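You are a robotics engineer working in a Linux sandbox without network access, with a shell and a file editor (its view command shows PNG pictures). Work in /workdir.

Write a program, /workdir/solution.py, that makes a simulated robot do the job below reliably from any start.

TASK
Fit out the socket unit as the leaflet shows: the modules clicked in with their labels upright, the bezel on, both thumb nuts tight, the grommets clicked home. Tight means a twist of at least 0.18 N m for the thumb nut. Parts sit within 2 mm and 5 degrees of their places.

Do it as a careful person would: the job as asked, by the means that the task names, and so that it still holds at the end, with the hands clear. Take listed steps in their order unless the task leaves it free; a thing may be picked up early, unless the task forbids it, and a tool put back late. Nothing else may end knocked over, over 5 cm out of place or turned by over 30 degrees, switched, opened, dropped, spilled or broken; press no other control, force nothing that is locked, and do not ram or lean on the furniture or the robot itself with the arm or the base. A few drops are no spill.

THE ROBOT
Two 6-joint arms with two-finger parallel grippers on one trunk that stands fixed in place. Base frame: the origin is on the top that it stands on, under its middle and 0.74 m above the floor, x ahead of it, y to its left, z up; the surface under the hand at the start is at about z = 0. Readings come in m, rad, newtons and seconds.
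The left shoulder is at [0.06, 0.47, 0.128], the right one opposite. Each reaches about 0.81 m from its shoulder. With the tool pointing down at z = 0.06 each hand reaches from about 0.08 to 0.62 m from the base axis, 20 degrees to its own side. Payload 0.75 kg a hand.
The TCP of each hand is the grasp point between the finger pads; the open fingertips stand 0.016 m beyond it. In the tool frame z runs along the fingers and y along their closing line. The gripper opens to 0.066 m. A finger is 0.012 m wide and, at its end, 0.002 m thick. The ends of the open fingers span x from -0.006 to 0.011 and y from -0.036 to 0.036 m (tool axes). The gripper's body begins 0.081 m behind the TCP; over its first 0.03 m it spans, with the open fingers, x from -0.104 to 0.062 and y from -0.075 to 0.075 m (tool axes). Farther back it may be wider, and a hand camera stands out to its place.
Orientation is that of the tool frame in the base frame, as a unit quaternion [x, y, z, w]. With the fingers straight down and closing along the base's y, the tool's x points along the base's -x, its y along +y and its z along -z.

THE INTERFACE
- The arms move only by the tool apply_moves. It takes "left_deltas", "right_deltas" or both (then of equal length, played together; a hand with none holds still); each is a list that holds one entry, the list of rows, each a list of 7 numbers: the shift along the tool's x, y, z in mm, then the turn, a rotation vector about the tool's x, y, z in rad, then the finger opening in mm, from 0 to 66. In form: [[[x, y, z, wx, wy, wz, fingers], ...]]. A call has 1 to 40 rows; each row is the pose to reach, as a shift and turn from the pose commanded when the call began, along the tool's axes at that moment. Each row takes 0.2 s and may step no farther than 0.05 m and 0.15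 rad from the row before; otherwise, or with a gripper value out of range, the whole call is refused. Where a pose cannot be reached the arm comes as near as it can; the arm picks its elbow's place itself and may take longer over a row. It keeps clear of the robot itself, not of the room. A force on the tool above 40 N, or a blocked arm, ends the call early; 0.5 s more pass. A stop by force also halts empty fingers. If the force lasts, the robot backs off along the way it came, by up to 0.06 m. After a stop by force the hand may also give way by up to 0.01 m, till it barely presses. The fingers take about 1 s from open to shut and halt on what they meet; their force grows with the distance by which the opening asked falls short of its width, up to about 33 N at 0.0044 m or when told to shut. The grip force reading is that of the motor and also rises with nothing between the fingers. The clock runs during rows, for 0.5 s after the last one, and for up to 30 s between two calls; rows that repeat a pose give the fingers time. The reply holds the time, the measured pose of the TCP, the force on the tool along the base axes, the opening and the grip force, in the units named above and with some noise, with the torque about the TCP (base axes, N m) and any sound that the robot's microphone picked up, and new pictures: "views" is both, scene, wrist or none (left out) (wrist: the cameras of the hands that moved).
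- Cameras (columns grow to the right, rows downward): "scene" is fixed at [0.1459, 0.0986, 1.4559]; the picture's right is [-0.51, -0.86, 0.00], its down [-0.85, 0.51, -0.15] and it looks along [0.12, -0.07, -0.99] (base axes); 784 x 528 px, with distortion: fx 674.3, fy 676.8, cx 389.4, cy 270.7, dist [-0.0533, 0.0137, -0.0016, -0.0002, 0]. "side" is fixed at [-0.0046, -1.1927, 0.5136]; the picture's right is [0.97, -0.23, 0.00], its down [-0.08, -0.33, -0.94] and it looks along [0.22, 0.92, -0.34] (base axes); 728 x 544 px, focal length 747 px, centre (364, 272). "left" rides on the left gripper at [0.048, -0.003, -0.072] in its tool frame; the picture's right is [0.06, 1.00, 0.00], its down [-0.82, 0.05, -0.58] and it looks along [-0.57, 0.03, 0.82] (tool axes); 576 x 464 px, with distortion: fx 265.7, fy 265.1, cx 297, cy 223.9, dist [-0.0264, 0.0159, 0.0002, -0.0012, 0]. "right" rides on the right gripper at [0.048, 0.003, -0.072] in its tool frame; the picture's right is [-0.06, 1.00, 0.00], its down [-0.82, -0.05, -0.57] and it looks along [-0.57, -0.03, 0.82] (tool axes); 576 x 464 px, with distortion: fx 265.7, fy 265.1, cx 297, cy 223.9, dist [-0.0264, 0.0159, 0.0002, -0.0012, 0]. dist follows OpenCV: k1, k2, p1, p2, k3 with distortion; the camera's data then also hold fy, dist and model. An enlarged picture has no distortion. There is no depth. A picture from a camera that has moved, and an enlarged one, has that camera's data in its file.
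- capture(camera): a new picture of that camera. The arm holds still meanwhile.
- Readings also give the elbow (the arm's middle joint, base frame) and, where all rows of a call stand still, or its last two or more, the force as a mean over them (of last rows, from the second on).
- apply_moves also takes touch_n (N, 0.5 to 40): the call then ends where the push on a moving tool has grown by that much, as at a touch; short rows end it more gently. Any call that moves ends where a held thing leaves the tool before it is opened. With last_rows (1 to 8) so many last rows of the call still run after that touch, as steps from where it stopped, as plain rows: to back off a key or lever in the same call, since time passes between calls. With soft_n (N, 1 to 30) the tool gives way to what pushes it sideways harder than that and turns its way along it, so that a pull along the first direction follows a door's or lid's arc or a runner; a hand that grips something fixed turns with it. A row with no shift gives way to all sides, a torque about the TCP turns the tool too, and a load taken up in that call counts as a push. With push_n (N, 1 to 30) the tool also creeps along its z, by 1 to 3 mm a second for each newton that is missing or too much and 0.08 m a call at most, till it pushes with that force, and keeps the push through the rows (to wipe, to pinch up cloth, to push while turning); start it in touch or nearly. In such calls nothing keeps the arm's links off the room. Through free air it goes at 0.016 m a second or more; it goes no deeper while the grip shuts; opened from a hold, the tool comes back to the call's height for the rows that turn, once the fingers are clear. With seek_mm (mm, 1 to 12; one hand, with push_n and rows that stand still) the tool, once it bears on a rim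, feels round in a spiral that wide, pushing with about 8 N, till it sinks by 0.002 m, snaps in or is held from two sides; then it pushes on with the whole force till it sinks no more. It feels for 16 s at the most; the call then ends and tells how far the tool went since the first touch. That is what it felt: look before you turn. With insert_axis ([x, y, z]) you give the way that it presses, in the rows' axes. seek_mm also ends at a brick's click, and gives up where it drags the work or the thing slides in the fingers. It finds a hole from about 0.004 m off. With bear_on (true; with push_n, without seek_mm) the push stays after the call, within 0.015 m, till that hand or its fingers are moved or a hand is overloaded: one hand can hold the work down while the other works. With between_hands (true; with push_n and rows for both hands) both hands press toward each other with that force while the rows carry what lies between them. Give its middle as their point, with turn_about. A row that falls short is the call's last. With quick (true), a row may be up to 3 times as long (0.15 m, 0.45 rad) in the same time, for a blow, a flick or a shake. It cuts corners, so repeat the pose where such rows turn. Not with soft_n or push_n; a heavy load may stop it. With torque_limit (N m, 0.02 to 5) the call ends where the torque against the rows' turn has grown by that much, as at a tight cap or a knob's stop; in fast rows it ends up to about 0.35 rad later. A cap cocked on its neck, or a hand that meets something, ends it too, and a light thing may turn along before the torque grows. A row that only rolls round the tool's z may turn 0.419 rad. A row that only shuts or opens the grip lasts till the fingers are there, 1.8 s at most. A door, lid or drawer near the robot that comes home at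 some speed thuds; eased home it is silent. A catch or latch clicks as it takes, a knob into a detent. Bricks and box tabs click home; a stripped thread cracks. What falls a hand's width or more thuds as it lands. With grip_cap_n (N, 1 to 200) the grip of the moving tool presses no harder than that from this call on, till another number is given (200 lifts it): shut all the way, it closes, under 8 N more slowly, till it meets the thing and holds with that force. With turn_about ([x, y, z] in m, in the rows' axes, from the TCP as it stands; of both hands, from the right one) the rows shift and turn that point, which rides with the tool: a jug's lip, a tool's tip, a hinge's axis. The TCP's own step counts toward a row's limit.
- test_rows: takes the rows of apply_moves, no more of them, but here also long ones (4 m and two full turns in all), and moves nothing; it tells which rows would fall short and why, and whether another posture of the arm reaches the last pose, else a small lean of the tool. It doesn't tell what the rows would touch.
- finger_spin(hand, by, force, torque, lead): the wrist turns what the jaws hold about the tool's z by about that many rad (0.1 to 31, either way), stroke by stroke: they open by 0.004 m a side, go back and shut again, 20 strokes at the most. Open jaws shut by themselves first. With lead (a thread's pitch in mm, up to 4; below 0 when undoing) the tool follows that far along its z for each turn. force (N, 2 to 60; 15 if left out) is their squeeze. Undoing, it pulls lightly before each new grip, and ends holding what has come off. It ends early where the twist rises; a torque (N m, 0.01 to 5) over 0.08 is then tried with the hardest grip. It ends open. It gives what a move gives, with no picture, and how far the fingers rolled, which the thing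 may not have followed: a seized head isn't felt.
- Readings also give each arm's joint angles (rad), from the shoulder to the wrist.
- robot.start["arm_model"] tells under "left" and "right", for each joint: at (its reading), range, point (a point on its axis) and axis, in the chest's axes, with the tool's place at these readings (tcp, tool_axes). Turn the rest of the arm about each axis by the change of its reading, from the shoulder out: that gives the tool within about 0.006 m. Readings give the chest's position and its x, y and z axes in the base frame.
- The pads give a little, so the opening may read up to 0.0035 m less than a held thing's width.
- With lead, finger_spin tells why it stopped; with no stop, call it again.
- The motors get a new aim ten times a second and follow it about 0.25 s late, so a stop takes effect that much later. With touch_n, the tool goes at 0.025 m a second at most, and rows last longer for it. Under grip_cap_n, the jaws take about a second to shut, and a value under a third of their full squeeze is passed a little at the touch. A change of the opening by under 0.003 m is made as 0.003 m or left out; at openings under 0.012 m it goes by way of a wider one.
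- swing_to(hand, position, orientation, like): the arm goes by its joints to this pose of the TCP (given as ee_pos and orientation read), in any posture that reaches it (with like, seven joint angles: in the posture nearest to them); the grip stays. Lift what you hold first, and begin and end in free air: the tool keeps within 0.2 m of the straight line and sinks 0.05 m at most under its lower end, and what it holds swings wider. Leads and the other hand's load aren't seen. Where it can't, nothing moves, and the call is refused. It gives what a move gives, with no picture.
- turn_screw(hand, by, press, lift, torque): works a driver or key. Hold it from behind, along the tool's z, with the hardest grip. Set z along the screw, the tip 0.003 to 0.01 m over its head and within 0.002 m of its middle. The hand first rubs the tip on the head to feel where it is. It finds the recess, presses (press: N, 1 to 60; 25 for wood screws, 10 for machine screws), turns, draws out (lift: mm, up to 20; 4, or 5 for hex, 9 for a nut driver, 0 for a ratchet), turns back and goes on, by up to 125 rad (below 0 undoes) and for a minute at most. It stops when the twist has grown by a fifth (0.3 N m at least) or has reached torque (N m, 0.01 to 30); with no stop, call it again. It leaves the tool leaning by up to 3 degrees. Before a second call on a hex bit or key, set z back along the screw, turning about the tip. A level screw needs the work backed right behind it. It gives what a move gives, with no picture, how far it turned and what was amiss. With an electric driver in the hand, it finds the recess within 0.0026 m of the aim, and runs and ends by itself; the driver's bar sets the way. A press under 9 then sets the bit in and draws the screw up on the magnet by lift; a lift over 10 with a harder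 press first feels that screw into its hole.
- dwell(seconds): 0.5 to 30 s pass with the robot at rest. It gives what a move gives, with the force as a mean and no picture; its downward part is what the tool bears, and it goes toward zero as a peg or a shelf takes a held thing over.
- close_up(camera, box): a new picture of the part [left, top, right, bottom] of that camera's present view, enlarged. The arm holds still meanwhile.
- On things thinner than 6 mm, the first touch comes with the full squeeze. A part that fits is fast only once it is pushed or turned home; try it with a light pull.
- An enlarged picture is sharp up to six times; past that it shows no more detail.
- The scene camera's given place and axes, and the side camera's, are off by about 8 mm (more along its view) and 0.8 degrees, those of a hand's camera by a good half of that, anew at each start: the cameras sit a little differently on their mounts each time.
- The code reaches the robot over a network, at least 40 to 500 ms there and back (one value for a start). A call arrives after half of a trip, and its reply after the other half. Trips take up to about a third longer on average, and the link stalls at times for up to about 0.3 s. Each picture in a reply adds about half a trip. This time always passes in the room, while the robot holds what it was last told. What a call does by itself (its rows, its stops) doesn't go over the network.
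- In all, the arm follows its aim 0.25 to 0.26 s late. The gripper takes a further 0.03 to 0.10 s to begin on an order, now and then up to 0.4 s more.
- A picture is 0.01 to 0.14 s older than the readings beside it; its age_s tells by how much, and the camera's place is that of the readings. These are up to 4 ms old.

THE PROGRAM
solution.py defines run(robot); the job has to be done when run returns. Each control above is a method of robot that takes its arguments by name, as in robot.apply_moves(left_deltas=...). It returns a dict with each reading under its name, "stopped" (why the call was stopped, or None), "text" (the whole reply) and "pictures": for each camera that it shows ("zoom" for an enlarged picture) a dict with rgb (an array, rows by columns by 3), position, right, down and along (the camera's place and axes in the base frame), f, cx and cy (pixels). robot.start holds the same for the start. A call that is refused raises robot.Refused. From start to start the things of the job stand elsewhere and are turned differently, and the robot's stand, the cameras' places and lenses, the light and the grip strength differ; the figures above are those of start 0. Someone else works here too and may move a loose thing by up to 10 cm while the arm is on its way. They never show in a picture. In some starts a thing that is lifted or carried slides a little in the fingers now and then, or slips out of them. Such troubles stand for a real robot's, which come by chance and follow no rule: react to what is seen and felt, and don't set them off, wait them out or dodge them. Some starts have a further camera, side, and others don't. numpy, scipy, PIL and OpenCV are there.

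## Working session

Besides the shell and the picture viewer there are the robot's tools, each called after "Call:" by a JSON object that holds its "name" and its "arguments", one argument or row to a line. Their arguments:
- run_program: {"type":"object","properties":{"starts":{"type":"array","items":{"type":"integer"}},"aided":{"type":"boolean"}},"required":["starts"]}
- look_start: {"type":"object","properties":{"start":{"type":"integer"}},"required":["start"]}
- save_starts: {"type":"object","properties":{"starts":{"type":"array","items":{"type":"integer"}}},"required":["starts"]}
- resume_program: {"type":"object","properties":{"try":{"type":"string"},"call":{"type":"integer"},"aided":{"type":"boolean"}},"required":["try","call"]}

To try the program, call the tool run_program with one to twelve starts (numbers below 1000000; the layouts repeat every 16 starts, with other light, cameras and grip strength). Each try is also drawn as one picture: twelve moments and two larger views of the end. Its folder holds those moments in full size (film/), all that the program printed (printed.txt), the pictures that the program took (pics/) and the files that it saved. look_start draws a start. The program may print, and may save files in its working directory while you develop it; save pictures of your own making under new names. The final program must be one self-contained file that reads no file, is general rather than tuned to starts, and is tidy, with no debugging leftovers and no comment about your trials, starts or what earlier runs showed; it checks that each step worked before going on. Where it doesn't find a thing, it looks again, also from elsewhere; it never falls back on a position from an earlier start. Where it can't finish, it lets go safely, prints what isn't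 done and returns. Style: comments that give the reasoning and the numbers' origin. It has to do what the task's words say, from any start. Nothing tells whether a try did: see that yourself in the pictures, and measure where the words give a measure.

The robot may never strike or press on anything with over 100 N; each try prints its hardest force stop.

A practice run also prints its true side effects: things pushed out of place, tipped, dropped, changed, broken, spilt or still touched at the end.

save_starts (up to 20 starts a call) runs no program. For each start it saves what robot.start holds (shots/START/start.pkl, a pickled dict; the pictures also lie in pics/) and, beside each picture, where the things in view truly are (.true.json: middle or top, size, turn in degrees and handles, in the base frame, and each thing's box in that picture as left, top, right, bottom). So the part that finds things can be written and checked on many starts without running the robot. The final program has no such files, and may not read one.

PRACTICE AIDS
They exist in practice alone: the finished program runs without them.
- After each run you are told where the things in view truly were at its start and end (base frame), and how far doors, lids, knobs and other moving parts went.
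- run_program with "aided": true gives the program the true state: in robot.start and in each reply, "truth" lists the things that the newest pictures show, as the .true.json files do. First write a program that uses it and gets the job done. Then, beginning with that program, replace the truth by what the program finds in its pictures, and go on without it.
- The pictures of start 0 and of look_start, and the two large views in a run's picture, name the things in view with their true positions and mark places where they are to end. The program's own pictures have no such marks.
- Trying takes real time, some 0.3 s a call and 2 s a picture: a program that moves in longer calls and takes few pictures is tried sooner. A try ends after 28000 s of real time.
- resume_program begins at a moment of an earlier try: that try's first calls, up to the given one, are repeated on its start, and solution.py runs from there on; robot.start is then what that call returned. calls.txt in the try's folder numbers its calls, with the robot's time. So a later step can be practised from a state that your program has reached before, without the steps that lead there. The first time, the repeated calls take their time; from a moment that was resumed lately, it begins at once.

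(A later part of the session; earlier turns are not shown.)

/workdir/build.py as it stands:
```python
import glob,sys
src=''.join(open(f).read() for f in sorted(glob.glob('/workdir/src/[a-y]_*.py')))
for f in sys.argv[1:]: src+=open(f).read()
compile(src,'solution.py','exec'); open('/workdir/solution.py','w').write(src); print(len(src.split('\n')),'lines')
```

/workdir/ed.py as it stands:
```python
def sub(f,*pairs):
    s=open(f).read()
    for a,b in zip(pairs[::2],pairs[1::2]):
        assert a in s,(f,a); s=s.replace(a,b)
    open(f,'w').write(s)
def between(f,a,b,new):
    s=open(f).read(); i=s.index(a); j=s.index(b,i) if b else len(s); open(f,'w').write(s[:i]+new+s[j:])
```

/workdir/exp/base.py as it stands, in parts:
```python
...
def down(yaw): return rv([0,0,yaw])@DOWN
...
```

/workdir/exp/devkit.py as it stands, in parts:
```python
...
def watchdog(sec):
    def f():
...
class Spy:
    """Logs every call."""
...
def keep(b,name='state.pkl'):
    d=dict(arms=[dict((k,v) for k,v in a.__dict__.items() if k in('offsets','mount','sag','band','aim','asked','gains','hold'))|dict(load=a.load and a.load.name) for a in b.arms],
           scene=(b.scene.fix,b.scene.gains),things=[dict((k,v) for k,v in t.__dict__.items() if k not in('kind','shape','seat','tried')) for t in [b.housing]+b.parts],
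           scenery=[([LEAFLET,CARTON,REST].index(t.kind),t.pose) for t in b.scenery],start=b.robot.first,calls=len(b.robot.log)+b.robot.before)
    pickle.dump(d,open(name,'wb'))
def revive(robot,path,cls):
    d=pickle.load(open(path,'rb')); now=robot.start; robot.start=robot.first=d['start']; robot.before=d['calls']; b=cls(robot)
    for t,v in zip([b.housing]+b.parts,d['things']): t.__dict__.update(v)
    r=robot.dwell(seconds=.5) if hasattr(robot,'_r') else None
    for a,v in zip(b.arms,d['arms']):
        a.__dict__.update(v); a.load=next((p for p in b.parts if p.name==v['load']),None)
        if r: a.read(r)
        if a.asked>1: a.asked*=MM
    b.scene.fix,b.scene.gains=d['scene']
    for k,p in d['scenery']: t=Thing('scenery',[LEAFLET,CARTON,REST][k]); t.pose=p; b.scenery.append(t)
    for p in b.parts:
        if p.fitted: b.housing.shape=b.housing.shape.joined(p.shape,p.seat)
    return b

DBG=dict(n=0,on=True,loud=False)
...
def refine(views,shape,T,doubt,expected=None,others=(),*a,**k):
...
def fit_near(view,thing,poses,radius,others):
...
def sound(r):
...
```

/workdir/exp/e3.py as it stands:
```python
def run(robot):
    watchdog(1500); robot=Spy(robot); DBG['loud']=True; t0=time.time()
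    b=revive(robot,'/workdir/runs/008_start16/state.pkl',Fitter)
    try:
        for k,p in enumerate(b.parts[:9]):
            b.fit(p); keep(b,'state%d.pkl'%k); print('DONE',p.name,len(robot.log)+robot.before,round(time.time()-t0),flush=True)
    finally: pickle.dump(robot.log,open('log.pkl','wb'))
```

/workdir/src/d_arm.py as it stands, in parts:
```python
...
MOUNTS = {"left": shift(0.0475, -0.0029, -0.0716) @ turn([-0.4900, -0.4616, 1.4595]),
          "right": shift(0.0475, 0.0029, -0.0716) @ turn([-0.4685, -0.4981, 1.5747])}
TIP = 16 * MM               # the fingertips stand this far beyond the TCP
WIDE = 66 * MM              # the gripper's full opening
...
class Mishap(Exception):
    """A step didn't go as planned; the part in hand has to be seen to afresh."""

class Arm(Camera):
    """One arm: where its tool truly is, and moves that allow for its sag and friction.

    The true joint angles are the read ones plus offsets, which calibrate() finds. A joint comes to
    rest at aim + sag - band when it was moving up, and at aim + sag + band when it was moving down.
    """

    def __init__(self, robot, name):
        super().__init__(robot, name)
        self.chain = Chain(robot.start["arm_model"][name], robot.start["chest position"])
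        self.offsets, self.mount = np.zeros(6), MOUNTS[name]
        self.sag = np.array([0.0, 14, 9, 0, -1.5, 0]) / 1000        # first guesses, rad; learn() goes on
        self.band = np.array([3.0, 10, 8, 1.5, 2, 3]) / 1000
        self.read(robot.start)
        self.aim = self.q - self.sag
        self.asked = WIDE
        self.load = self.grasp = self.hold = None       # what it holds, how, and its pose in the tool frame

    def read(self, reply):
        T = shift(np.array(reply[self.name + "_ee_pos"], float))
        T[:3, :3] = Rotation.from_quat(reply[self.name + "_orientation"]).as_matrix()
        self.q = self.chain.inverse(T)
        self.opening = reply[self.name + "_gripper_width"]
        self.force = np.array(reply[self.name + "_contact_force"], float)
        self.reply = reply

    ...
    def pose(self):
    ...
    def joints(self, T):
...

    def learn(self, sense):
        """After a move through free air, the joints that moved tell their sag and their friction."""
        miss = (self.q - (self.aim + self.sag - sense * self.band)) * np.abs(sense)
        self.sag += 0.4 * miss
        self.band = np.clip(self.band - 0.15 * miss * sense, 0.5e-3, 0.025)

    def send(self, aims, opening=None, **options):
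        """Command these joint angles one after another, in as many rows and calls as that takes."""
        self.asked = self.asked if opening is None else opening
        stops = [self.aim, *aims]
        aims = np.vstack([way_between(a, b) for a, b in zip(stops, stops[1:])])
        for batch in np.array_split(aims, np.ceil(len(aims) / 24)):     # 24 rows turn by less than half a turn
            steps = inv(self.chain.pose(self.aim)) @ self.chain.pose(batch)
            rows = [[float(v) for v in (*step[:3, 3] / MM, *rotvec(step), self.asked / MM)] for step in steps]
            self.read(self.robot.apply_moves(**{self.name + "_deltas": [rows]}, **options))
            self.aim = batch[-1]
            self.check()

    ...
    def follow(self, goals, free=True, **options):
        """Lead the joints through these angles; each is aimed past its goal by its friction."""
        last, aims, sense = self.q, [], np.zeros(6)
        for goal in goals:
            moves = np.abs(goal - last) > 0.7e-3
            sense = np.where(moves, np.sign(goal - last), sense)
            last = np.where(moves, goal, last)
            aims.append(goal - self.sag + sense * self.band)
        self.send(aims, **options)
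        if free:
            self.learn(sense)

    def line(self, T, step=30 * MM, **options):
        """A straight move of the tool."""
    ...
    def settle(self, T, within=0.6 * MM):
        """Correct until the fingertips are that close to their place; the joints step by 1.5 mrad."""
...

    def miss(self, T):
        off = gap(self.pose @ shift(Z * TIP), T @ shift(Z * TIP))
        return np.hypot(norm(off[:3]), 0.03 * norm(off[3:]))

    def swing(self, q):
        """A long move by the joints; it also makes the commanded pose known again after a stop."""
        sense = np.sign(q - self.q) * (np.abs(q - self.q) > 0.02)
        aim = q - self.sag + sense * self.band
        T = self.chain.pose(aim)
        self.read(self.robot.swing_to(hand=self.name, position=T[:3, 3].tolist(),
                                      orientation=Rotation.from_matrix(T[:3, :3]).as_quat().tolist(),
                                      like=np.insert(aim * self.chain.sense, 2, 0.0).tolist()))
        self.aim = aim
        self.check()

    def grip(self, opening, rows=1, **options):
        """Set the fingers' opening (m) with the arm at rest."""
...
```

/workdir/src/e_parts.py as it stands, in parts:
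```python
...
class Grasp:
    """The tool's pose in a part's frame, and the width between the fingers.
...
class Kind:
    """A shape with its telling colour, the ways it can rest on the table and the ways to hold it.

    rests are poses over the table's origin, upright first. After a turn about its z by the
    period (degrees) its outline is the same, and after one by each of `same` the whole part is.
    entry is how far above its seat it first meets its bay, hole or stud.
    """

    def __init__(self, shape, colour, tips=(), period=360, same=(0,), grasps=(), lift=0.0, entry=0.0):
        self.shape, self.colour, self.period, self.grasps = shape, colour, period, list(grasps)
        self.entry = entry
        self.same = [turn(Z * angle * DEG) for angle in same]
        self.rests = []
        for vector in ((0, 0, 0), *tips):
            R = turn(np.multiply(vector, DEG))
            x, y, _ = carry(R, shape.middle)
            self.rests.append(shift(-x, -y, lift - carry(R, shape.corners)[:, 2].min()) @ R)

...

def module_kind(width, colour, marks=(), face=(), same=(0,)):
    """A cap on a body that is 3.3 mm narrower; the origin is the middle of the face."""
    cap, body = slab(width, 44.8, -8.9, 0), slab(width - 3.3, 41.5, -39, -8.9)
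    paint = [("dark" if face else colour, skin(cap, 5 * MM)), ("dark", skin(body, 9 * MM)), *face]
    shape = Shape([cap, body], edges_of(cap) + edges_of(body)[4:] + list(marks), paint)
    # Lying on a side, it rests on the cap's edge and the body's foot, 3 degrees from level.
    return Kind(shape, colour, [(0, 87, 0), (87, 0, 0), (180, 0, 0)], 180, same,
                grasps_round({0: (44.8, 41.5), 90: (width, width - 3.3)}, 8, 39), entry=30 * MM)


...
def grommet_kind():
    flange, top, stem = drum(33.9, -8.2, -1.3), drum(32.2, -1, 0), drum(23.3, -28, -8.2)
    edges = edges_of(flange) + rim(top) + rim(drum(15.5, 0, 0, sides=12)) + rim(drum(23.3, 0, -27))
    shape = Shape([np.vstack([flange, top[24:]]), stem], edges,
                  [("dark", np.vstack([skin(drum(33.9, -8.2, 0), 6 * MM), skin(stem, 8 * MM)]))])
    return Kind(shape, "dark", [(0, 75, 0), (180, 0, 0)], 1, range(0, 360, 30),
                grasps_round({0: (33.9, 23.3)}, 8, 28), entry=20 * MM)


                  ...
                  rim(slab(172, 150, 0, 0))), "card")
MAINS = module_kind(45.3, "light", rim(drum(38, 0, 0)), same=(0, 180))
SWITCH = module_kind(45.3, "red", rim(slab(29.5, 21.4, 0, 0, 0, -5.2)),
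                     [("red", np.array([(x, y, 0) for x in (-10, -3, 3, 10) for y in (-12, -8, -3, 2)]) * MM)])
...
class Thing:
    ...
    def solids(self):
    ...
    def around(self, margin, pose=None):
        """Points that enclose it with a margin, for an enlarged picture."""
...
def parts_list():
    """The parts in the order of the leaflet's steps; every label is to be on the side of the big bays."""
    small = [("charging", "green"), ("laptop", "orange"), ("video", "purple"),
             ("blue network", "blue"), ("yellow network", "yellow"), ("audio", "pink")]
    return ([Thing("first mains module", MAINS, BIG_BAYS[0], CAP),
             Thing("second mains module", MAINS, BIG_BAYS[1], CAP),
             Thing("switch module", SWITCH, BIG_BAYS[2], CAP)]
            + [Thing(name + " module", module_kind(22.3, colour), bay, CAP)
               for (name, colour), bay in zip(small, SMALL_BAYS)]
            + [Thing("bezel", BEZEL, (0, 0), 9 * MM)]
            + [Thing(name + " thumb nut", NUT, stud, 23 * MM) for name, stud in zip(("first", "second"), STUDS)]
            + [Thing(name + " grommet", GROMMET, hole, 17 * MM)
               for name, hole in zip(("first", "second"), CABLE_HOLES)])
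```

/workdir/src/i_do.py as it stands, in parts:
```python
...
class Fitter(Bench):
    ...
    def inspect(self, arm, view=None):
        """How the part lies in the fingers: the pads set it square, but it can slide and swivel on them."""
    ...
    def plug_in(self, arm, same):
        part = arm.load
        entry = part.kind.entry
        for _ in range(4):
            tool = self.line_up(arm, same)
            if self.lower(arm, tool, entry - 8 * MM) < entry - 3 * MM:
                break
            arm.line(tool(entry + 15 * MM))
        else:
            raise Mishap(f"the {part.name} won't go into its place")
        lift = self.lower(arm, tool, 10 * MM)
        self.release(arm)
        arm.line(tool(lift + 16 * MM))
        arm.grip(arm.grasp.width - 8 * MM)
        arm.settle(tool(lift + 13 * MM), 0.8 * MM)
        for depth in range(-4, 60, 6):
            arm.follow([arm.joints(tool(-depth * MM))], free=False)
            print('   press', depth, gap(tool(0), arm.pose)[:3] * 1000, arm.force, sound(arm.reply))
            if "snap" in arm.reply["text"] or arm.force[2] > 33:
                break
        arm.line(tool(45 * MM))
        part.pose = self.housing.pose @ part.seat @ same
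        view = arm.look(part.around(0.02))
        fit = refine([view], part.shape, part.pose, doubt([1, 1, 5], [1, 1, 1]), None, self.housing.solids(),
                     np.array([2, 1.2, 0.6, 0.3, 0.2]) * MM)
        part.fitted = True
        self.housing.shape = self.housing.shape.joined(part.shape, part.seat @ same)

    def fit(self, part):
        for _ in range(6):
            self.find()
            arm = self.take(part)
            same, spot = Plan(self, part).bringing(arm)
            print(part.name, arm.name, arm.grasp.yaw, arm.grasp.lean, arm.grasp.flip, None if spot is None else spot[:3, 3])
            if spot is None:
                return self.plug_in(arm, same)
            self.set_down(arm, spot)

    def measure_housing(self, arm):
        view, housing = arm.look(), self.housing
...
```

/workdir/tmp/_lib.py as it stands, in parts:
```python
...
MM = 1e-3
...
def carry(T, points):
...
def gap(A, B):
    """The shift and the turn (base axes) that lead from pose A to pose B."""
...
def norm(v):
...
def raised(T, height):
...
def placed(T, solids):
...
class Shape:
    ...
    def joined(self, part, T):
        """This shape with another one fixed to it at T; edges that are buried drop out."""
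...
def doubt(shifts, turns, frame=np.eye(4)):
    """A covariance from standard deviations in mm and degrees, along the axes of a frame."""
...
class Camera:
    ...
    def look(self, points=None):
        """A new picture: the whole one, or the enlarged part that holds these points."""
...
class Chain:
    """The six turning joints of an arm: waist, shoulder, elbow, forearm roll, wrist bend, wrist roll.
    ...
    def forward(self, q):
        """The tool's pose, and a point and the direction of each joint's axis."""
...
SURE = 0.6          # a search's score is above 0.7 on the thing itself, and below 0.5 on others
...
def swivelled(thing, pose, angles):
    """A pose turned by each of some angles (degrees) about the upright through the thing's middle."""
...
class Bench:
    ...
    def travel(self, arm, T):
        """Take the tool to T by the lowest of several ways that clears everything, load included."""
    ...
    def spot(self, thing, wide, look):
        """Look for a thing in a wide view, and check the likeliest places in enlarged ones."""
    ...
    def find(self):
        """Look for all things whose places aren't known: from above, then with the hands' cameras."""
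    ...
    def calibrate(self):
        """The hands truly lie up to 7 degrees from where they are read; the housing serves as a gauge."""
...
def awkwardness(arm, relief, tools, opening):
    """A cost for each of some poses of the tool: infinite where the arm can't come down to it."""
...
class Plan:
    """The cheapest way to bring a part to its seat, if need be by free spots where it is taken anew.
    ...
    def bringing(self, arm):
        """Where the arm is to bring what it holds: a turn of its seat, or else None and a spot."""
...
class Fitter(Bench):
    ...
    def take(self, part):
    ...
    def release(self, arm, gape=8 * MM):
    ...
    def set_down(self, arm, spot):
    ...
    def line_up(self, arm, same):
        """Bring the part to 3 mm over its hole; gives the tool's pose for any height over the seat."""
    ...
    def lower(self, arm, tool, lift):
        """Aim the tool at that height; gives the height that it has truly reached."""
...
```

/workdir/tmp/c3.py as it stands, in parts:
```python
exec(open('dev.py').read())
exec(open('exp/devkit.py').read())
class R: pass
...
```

```bash
cd /workdir; python - <<'E'
exec(open('ed.py').read())
between('src/d_arm.py','class Arm(Camera):','    def read(','''class Arm(Camera):
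    """One arm: where its tool truly is, and moves that allow for its sag and friction.

    The true joint angles are the read ones plus offsets, which calibrate() finds. A joint comes to
    rest at aim + sag - band when it was moving up, and at aim + sag + band when it was moving down.
    """
    STIFFNESS = np.array([43, 265, 227, 10, 37, 10])        # N m a radian, from the readings under load

    def __init__(self, robot, name):
        super().__init__(robot, name)
        self.chain = Chain(robot.start["arm_model"][name], robot.start["chest position"])
        self.offsets, self.mount = np.zeros(6), MOUNTS[name]
        self.learnt = np.zeros((2, 6))          # what is to be added to the usual sag and band
        self.read(robot.start)
        self.aim, self.asked = self.q, WIDE
        self.load = self.grasp = self.hold = None       # what it holds, how, and its pose in the tool frame

''')
between('src/d_arm.py','    def learn(','    def send(','''    def play(self, q):
        """Sag and band (rad); both grow with the lever that the arm's weight has about each joint."""
        T, points, axes = self.chain.forward(q)
        weights = np.array([[0, 0, 0], [.35, .35, .3], [0, .6, .4], [0, 0, 1], [0, 0, 1], [0, 0, 0]])
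        lever = np.cross(weights @ [points[2], points[4], T[:3, 3]] - points, axes)[:, 2]
        usual = np.array([lever * (0, 50, 42, 33, 20, 0), (2.5, 4.5, 3, 3, 3.5, 3.5) + np.abs(lever) * (0, 25, 20, 10, 0, 0)])
        return usual / 1000 + self.learnt

    def learn(self, sense):
        """After a move through free air, the joints that moved tell their sag and their friction."""
        sag, band = self.play(self.q)
        miss = (self.q - (self.aim + sag - sense * band)) * np.abs(sense)
        self.learnt = np.clip(self.learnt + (0.35 * miss, -0.2 * miss * sense), [[-0.012], [-0.003]], [[0.012], [0.005]])

''')
sub('src/d_arm.py','''            aims.append(goal - self.sag + sense * self.band)
''','''            sag, band = self.play(goal)
            aims.append(goal - sag + sense * band)
''','''        aim = q - self.sag + sense * self.band
''','''        sag, band = self.play(q)
        aim = q - sag + sense * band
''','''    def miss(self''','''    def bear(self, T, point, force):
        """Push straight down at a point with some newtons, the tool being held up at about T.

        A deeper aim alone would also bend the wrist, whose side force jams a part in its hole.
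        """
        q = self.joints(T)
        _, points, axes = self.chain.forward(q + self.offsets)
        bend = force * np.cross(point - points, axes)[:, 2] / self.STIFFNESS
        sag, band = self.play(q)
        self.send([q - sag + bend + band * np.tanh(bend / band)])

    def miss(self''')
sub('exp/devkit.py',"'sag','band',","'learnt',","    b.scene.fix,b.scene.gains=d['scene']","    b.scene.fix,b.scene.gains=d['scene']")
E
cat > exp/e4.py <<'E'
def run(robot):
    watchdog(1200); robot=Spy(robot); t0=time.time()
    b=revive(robot,'/workdir/runs/008_start16/state.pkl',Fitter); out=open('out.txt','w')
    def P(*a): print(*a,file=out,flush=True)
    def show(tag):
        w=np.r_[arm.force,arm.reply[arm.name+'_moment']]
        P(tag,gap(tool(0),arm.pose)*1000,w,sound(arm.reply))
    def push(top):
        for F in (10,15,20,25,30,35,40):
            T=tool(gap(tool(0),arm.pose)[2]); arm.bear(T,(b.housing.pose@p.seat)[:3,3]+Z*.01,F); show(F)
            if 'snap' in arm.reply['text'] or arm.force[2]>31 or gap(tool(0),arm.pose)[2]<top: break
        arm.follow([arm.q],free=False)
    try:
      for k,p in enumerate(b.parts[:6]):
        for _ in range(4):
            b.find(); arm=b.take(p); same,spot=Plan(b,p).bringing(arm); P(p.name,arm.name,arm.grasp.yaw,arm.grasp.lean,None if spot is None else spot[:3,3],len(robot.log)+robot.before)
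            if spot is None: break
            b.set_down(arm,spot)
        tool=b.line_up(arm,same)
        b.lower(arm,tool,22*MM); show('in'); lift=b.lower(arm,tool,11*MM); show('low')
        if k in(0,2,3): push(.002); lift=gap(tool(0),arm.pose)[2]
        b.release(arm); arm.line(tool(lift+16*MM))
        if lift>.002:
            arm.grip(0 if k in(1,4) else arm.grasp.width-8*MM); arm.settle(tool(lift+13*MM),.8*MM); b.lower(arm,tool,lift+5*MM); show('touch'); push(.009)
        arm.line(tool(50*MM))
        p.fitted=True; b.housing.shape=b.housing.shape.joined(p.shape,p.seat@same); keep(b,'state%d.pkl'%k); P('DONE',len(robot.log)+robot.before,time.time()-t0)
    finally: pickle.dump(robot.log,open('log.pkl','wb'))
E
python build.py exp/devkit.py exp/e4.py
```

```text
1717 lines
```

Call:
{"name": "resume_program", "arguments": {
  "try": "008_start16",
  "call": 83
}}

```text
start 16: the program crashed; ended at 273 s after 35 calls; force stops 1, the hardest at 40 N; side effects: unit mains a is still touched; picture: runs/013_start16/film.png
truly, at the start (base frame, m): socket unit housing middle [0.206, -0.048, 0.033], turned 140.0 degrees; bezel middle [0.458, 0.002, 0.019], turned -80.0 degrees; mains socket module middle [0.275, 0.257, 0.02], turned -133.0 degrees; mains socket module middle [0.38, 0.399, 0.02], turned -103.0 degrees; switch module middle [0.354, 0.246, 0.02], turned 59.0 degrees; charging module middle [0.387, -0.336, 0.011], turned -89.0 degrees; laptop module middle [0.476, -0.189, 0.011], turned 85.0 degrees; video module middle [0.458, 0.206, 0.011], turned -99.0 degrees; network module middle [0.241, -0.355, 0.011], turned 166.0 degrees; network module middle [0.248, -0.265, 0.011], turned -1.0 degrees; audio module middle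 [0.463, -0.319, 0.011], turned -67.0 degrees; thumb nut middle [0.127, -0.274, 0.007], turned 79.0 degrees; cable grommet middle [0.527, 0.295, 0.014], turned -19.0 degrees; thumb nut middle [0.42, -0.388, 0.007], turned 173.0 degrees; cable grommet middle [0.294, 0.121, 0.014], turned 79.0 degrees; bezel rest middle [0.458, 0.002, 0.007], turned -80.0 degrees
truly, at the end (base frame, m): socket unit housing middle [0.206, -0.048, 0.033], turned 140.0 degrees; bezel middle [0.458, 0.002, 0.019], turned -80.0 degrees; mains socket module middle [0.227, -0.095, 0.045], turned 140.0 degrees; mains socket module middle [0.38, 0.399, 0.02], turned -103.0 degrees; switch module middle [0.354, 0.246, 0.02], turned 59.0 degrees; charging module middle [0.387, -0.336, 0.011], turned -89.0 degrees; laptop module middle [0.476, -0.189, 0.011], turned 85.0 degrees; video module middle [0.458, 0.206, 0.011], turned -99.0 degrees; network module middle [0.241, -0.355, 0.011], turned 166.0 degrees; network module middle [0.248, -0.265, 0.011], turned -1.0 degrees; audio module middle [0.463, -0.319, 0.011], turned -67.0 degrees; thumb nut middle [0.127, -0.274, 0.007], turned 79.0 degrees; cable grommet middle [0.527, 0.295, 0.014], turned -19.0 degrees; thumb nut middle [0.42, -0.388, 0.007], turned 173.0 degrees; cable grommet middle [0.294, 0.121, 0.014], turned 79.0 degrees; bezel rest middle [0.458, 0.002, 0.007], turned -80.0 degrees
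Traceback (most recent call last):
  File "solution.py", line 1710, in run
    if k in(0,2,3): push(.002); lift=gap(tool(0),arm.pose)[2]
                    ~~~~^^^^^^
  File "solution.py", line 1699, in push
    T=tool(gap(tool(0),arm.pose)[2]); arm.bear(T,(b.housing.pose@p.seat)[:3,3]+Z*.01,F); show(F)
                                      ~~~~~~~~^^^^^^^^^^^^^^^^^^^^^^^^^^^^^^^^^^^^^^^^^
  File "solution.py", line 705, in bear
    self.send([q - sag + bend + band * np.tanh(bend / band)])
    ~~~~~~~~~^^^^^^^^^^^^^^^^^^^^^^^^^^^^^^^^^^^^^^^^^^^^^^^^
  File "solution.py", line 660, in send
    self.check()
    ~~~~~~~~~~^^
  File "solution.py", line 666, in check
    raise Mishap(f"the {self.name} arm was stopped: {self.reply['stopped']}")
<run_path>.Mishap: the left arm was stopped: stopped in row 1 (left hand): the force on the tool passed its limit at 40 N (the readings are from after the stop); the commanded pose is now the measured one
```

```bash
cd /workdir; cat runs/013_start16/out.txt
```

```text
first mains module left 0 12 None 94
in [ 0.29  0.09 21.51 -1.64  0.46  2.76] [ 1.5  -2.7   3.    0.25 -0.01  0.01] 
low [ 0.07 -0.53 12.47 -4.27 -7.17 -2.86] [ 1.8  -7.    5.8   0.2   0.07  0.05] 
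10 [ 0.38 -0.25 11.01 -6.95  9.21  2.12] [ 1.2  -0.5   8.3  -0.4  -0.55 -0.07] 
15 [ 0.48 -0.22 10.74 -8.36 16.24  1.54] [ 0.4   2.1  14.6  -0.45 -0.51 -0.14] 
20 [ 0.11  0.23  9.96 -4.56 25.67  2.06] [  4.1  -10.    22.5   -0.16  -0.56  -0.18] 
```

```bash
cd /workdir; python - <<'E'
exec(open('ed.py').read())
sub('src/d_arm.py','''    STIFFNESS = np.array([43, 265, 227, 10, 37, 10])        # N m a radian, from the readings under load
''','''    STIFFNESS = np.array([43, 265, 227, 35, 50, 10])        # N m a radian, from the readings under load
''')
between('src/d_arm.py','    def bear(','    def miss(','''    def bear(self, T, force):
        """Push the fingertips straight down with some newtons, the tool being held up at about T.

        A deeper aim alone would also bend the wrist, whose side force jams a part in its hole.
        """
        q = self.joints(T)
        _, points, axes = self.chain.forward(q + self.offsets)
        bend = force * np.cross(carry(T, Z * TIP) - points, axes)[:, 2] / self.STIFFNESS
        sag, band = self.play(q)
        aim = q - sag + bend + band * np.tanh(bend / band)
        self.send(np.linspace(self.aim, aim, 6)[1:])

''')
sub('src/e_parts.py','''grasps=(), lift=0.0, entry=0.0):''','''grasps=(), lift=0.0, entry=0.0, pushes=()):''','''        self.entry = entry
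''','''        self.entry, self.pushes = entry, pushes
''','''    entry is how far above its seat it first meets its bay, hole or stud.
''','''    entry is how far above its seat it first meets its bay, hole or stud, and pushes are the ways
    to set both fingertips on its face.
''',
'def module_kind(width, colour, marks=(), face=(), same=(0,)):','''def pushes_on(opening, yaws):
    return [Grasp((0, 0, 0), opening, yaw, 0, flip) for yaw in yaws for flip in (0, 1)]


def module_kind(width, colour, pushes, marks=(), face=(), same=(0,)):''','entry=30 * MM)','entry=30 * MM, pushes=pushes)',
'8, 28), entry=20 * MM)','8, 28), entry=20 * MM, pushes=pushes_on(20, range(0, 180, 30)))',
'module_kind(45.3, "light", rim','module_kind(45.3, "light", pushes_on(20, range(0, 180, 30)), rim',
'SWITCH = module_kind(45.3, "red", rim','# The fingers pass the switch\'s rocker, which mustn\'t be pressed, by 4 mm on either side.\nSWITCH = module_kind(45.3, "red", pushes_on(37.5, [90]), rim',
'module_kind(22.3, colour)','module_kind(22.3, colour, pushes_on(28, [0]))')
between('src/i_do.py','        lift = self.lower(arm, tool, 10 * MM)','    def fit(','''        lift = self.lower(arm, tool, 11 * MM)
        self.release(arm)
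        part.seat = part.seat @ same
        arm.line(tool(lift + 35 * MM))
        self.press(part, arm)

    def proud(self, arm, part):
        """How far a part that is in its place stands above its seat."""
        seat = self.housing.pose @ part.seat
        view = arm.look(part.around(0.02, seat))
        fits = [refine([view], part.shape, raised(seat, lift), doubt([0.7, 0.7, 3], [1, 1, 1]), None, self.housing.solids(),
                       np.array([1.5, 0.8, 0.4, 0.2]) * MM) for lift in (0, 5 * MM, 11 * MM)]
        return gap(seat, max(fits, key=lambda fit: fit.support).pose)[2]

    def press(self, part, near):
        """Click a part home with the upright fingers of the arm that has the easier reach."""
        pushes, relief = part.kind.pushes, self.relief(but=part)
        tools = self.housing.pose @ raised(part.seat, 8 * MM) @ np.array([push.pose for push in pushes])
        costs = [awkwardness(arm, relief, tools, pushes[0].width) + 0.3 * (arm is not near)
                 + 0.1 * np.abs(arm.joints(tools)[:, 5] - arm.q[5])
                 + 10 * max(norm((tools[0, :3, 3] - arm.chain.shoulder)[:2]) - 0.45, 0) for arm in self.arms]
        a, k = np.unravel_index(np.argmin(costs), np.shape(costs))
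        arm = self.arms[a]

        def tool(lift):
            return self.housing.pose @ raised(part.seat, lift) @ pushes[k].pose

        arm.asked = pushes[k].width
        self.travel(arm, tool(70 * MM))
        self.measure_housing(arm, part.solids())
        lift = self.proud(arm, part)
        arm.line(tool(lift + 5 * MM))
        arm.settle(tool(lift + 5 * MM), 0.9 * MM)
        self.lower(arm, tool, lift - 3 * MM)
        P('   touch', arm.name, norm((tools[0, :3, 3] - arm.chain.shoulder)[:2]), lift, gap(tool(0), arm.pose) * 1000, arm.force)
        for force in (14, 18, 22, 26, 30, 34):
            arm.bear(tool(gap(tool(0), arm.pose)[2]), force)
            P('   press', force, gap(tool(0), arm.pose) * 1000, arm.force, arm.reply[arm.name + '_moment'], sound(arm.reply))
            if "snap" in arm.reply["text"] or arm.force[2] > 33:
                break
        arm.line(tool(70 * MM))
        P('   proud', self.proud(arm, part))
        part.fitted = True
        self.housing.shape = self.housing.shape.joined(part.shape, part.seat)

''')
between('src/i_do.py','    def measure_housing',None,'''    def measure_housing(self, arm, others=()):
        view, housing = arm.look(), self.housing
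        if arm.load:
            self.inspect(arm, view)
            others = placed(view.tool @ arm.hold, arm.load.shape.solids)
        score, pose = fit_near(view, housing, swivelled(housing, housing.pose, (0, -2, 2)), 0.012, others)
        if score < SURE - 0.15:
            housing.pose = None
            raise Mishap("the housing isn't where it was")
        housing.pose = pose
''')
sub('src/i_do.py',"print(part.name, arm.name","P(part.name, arm.name")
s=open('exp/devkit.py').read()
s=s.replace("if k not in('kind','shape','seat','tried')","if k not in('kind','shape','tried')")
s+='''
_out=[]
def P(*a):
    if not _out: _out.append(open('out.txt','w'))
    print(*[round(x,4) if isinstance(x,float) else x for x in a],file=_out[0],flush=True)
def print(*a,_p=print,**k):
    if 'file' in k or not DBG.get('quiet'): return _p(*a,**k)
    P(*a)
'''
open('exp/devkit.py','w').write(s)
E
cat > exp/e3.py <<'E'
def run(robot):
    watchdog(1500); robot=Spy(robot); DBG['quiet']=True; t0=time.time()
    b=revive(robot,'/workdir/runs/008_start16/state.pkl',Fitter)
    try:
        for k,p in enumerate(b.parts[:9]):
            b.fit(p); keep(b,'state%d.pkl'%k); print('DONE',p.name,len(robot.log)+robot.before,round(time.time()-t0))
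    finally: pickle.dump(robot.log,open('log.pkl','wb'))
E
python build.py exp/devkit.py exp/e3.py
```

```text
1740 lines
```

Call:
{"name": "resume_program", "arguments": {
  "try": "008_start16",
  "call": 83
}}

```text
start 16: the program crashed; ended at 467 s after 131 calls; force stops 0; side effects: none; picture: runs/014_start16/film.png
truly, at the start (base frame, m): socket unit housing middle [0.206, -0.048, 0.033], turned 140.0 degrees; bezel middle [0.458, 0.002, 0.019], turned -80.0 degrees; mains socket module middle [0.275, 0.257, 0.02], turned -133.0 degrees; mains socket module middle [0.38, 0.399, 0.02], turned -103.0 degrees; switch module middle [0.354, 0.246, 0.02], turned 59.0 degrees; charging module middle [0.387, -0.336, 0.011], turned -89.0 degrees; laptop module middle [0.476, -0.189, 0.011], turned 85.0 degrees; video module middle [0.458, 0.206, 0.011], turned -99.0 degrees; network module middle [0.241, -0.355, 0.011], turned 166.0 degrees; network module middle [0.248, -0.265, 0.011], turned -1.0 degrees; audio module middle [0.463, -0.319, 0.011], turned -67.0 degrees; thumb nut middle [0.127, -0.274, 0.007], turned 79.0 degrees; cable grommet middle [0.527, 0.295, 0.014], turned -19.0 degrees; thumb nut middle [0.42, -0.388, 0.007], turned 173.0 degrees; cable grommet middle [0.294, 0.121, 0.014], turned 79.0 degrees; bezel rest middle [0.458, 0.002, 0.007], turned -80.0 degrees
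truly, at the end (base frame, m): socket unit housing middle [0.206, -0.048, 0.033], turned 140.0 degrees; bezel middle [0.458, 0.002, 0.019], turned -80.0 degrees; mains socket module middle [0.227, -0.096, 0.035], turned 140.0 degrees; mains socket module middle [0.191, -0.067, 0.048], turned 140.0 degrees; switch module middle [0.354, 0.246, 0.02], turned 59.0 degrees; charging module middle [0.387, -0.336, 0.011], turned -89.0 degrees; laptop module middle [0.476, -0.189, 0.011], turned 85.0 degrees; video module middle [0.458, 0.206, 0.011], turned -99.0 degrees; network module middle [0.241, -0.355, 0.011], turned 166.0 degrees; network module middle [0.248, -0.265, 0.011], turned -1.0 degrees; audio module middle [0.463, -0.319, 0.011], turned -67.0 degrees; thumb nut middle [0.127, -0.274, 0.007], turned 79.0 degrees; cable grommet middle [0.527, 0.295, 0.014], turned -19.0 degrees; thumb nut middle [0.42, -0.388, 0.007], turned 173.0 degrees; cable grommet middle [0.294, 0.121, 0.014], turned 79.0 degrees; bezel rest middle [0.458, 0.002, 0.007], turned -80.0 degrees
Traceback (most recent call last):
  File "solution.py", line 1738, in run
    b.fit(p); keep(b,'state%d.pkl'%k); print('DONE',p.name,len(robot.log)+robot.before,round(time.time()-t0))
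    ~~~~~^^^
  File "solution.py", line 1631, in fit
    arm = self.take(part)
  File "solution.py", line 1481, in take
    view = self.measure(arm, part)
  File "solution.py", line 1469, in measure
    raise Mishap(f"the {thing.name} isn't where it was")
<run_path>.Mishap: the switch module isn't where it was
```

```bash
cd /workdir; cat runs/014_start16/out.txt
```

```text
first mains module left 0 12 1 None
   touch right 0.4099 0.0126 [ 0.6   0.75 12.05  7.69  0.41  0.81] [-0.6  0.8  8. ]
   press 14 [-0.41 -0.23 10.09  4.21  3.22  0.67] [ 1.6  6.  16.9] [-0.13, 0.11, -0.05] 
   press 18 [-0.5  -0.14  9.49  2.29  2.37  0.6 ] [ 1.2  4.7 22.9] [-0.25, 0.28, -0.1] 
   press 22 [-0.48 -0.16  8.97  3.    0.44  0.46] [ 1.8  4.  27.9] [-0.27, 0.27, -0.08] 
   press 26 [-0.43  0.08 -0.03 -6.49  7.04  1.64] [ 5.1 12.9 19.6] [-0.17, 0.09, -0.06] heard: snap
   proud 0.0009
DONE first mains module 139 34
second mains module left 0 0 0 None
   touch right 0.4254 0.0142 [  87.65 -117.5   105.52   18.45   -3.17 -410.57] [-3.6 -7.2 -1.3]
   press 14 [  82.1  -125.65  175.66  -44.76   29.55 -413.11] [-2.4 -2.8 -5.2] [0.18, -0.12, 0.04] 
   press 18 [  84.27 -124.75  242.61  -46.69   29.48 -413.54] [-4.9 -7.2 -7.2] [0.2, -0.14, -0.02] 
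   press 22 [  89.74 -120.64  307.59  -59.62   31.31 -413.19] [ -6.3  -9.3 -12.1] [0.25, -0.1, 0.06] 
   press 26 [  90.66 -119.46  308.53  -54.33   27.75 -413.12] [ -8.   -9.4 -14.2] [0.59, -0.35, 0.04] 
   press 30 [  91.17 -119.16  306.97  -58.28   29.77 -410.53] [3.4 4.2 6.9] [0.24, -0.11, 0.01] 
   press 34 [  91.51 -117.97  304.26  -64.87   34.91 -410.63] [-1.9 -1.6 -0.1] [0.29, -0.32, -0.04] 
   proud 0.0133
DONE second mains module 205 82
```

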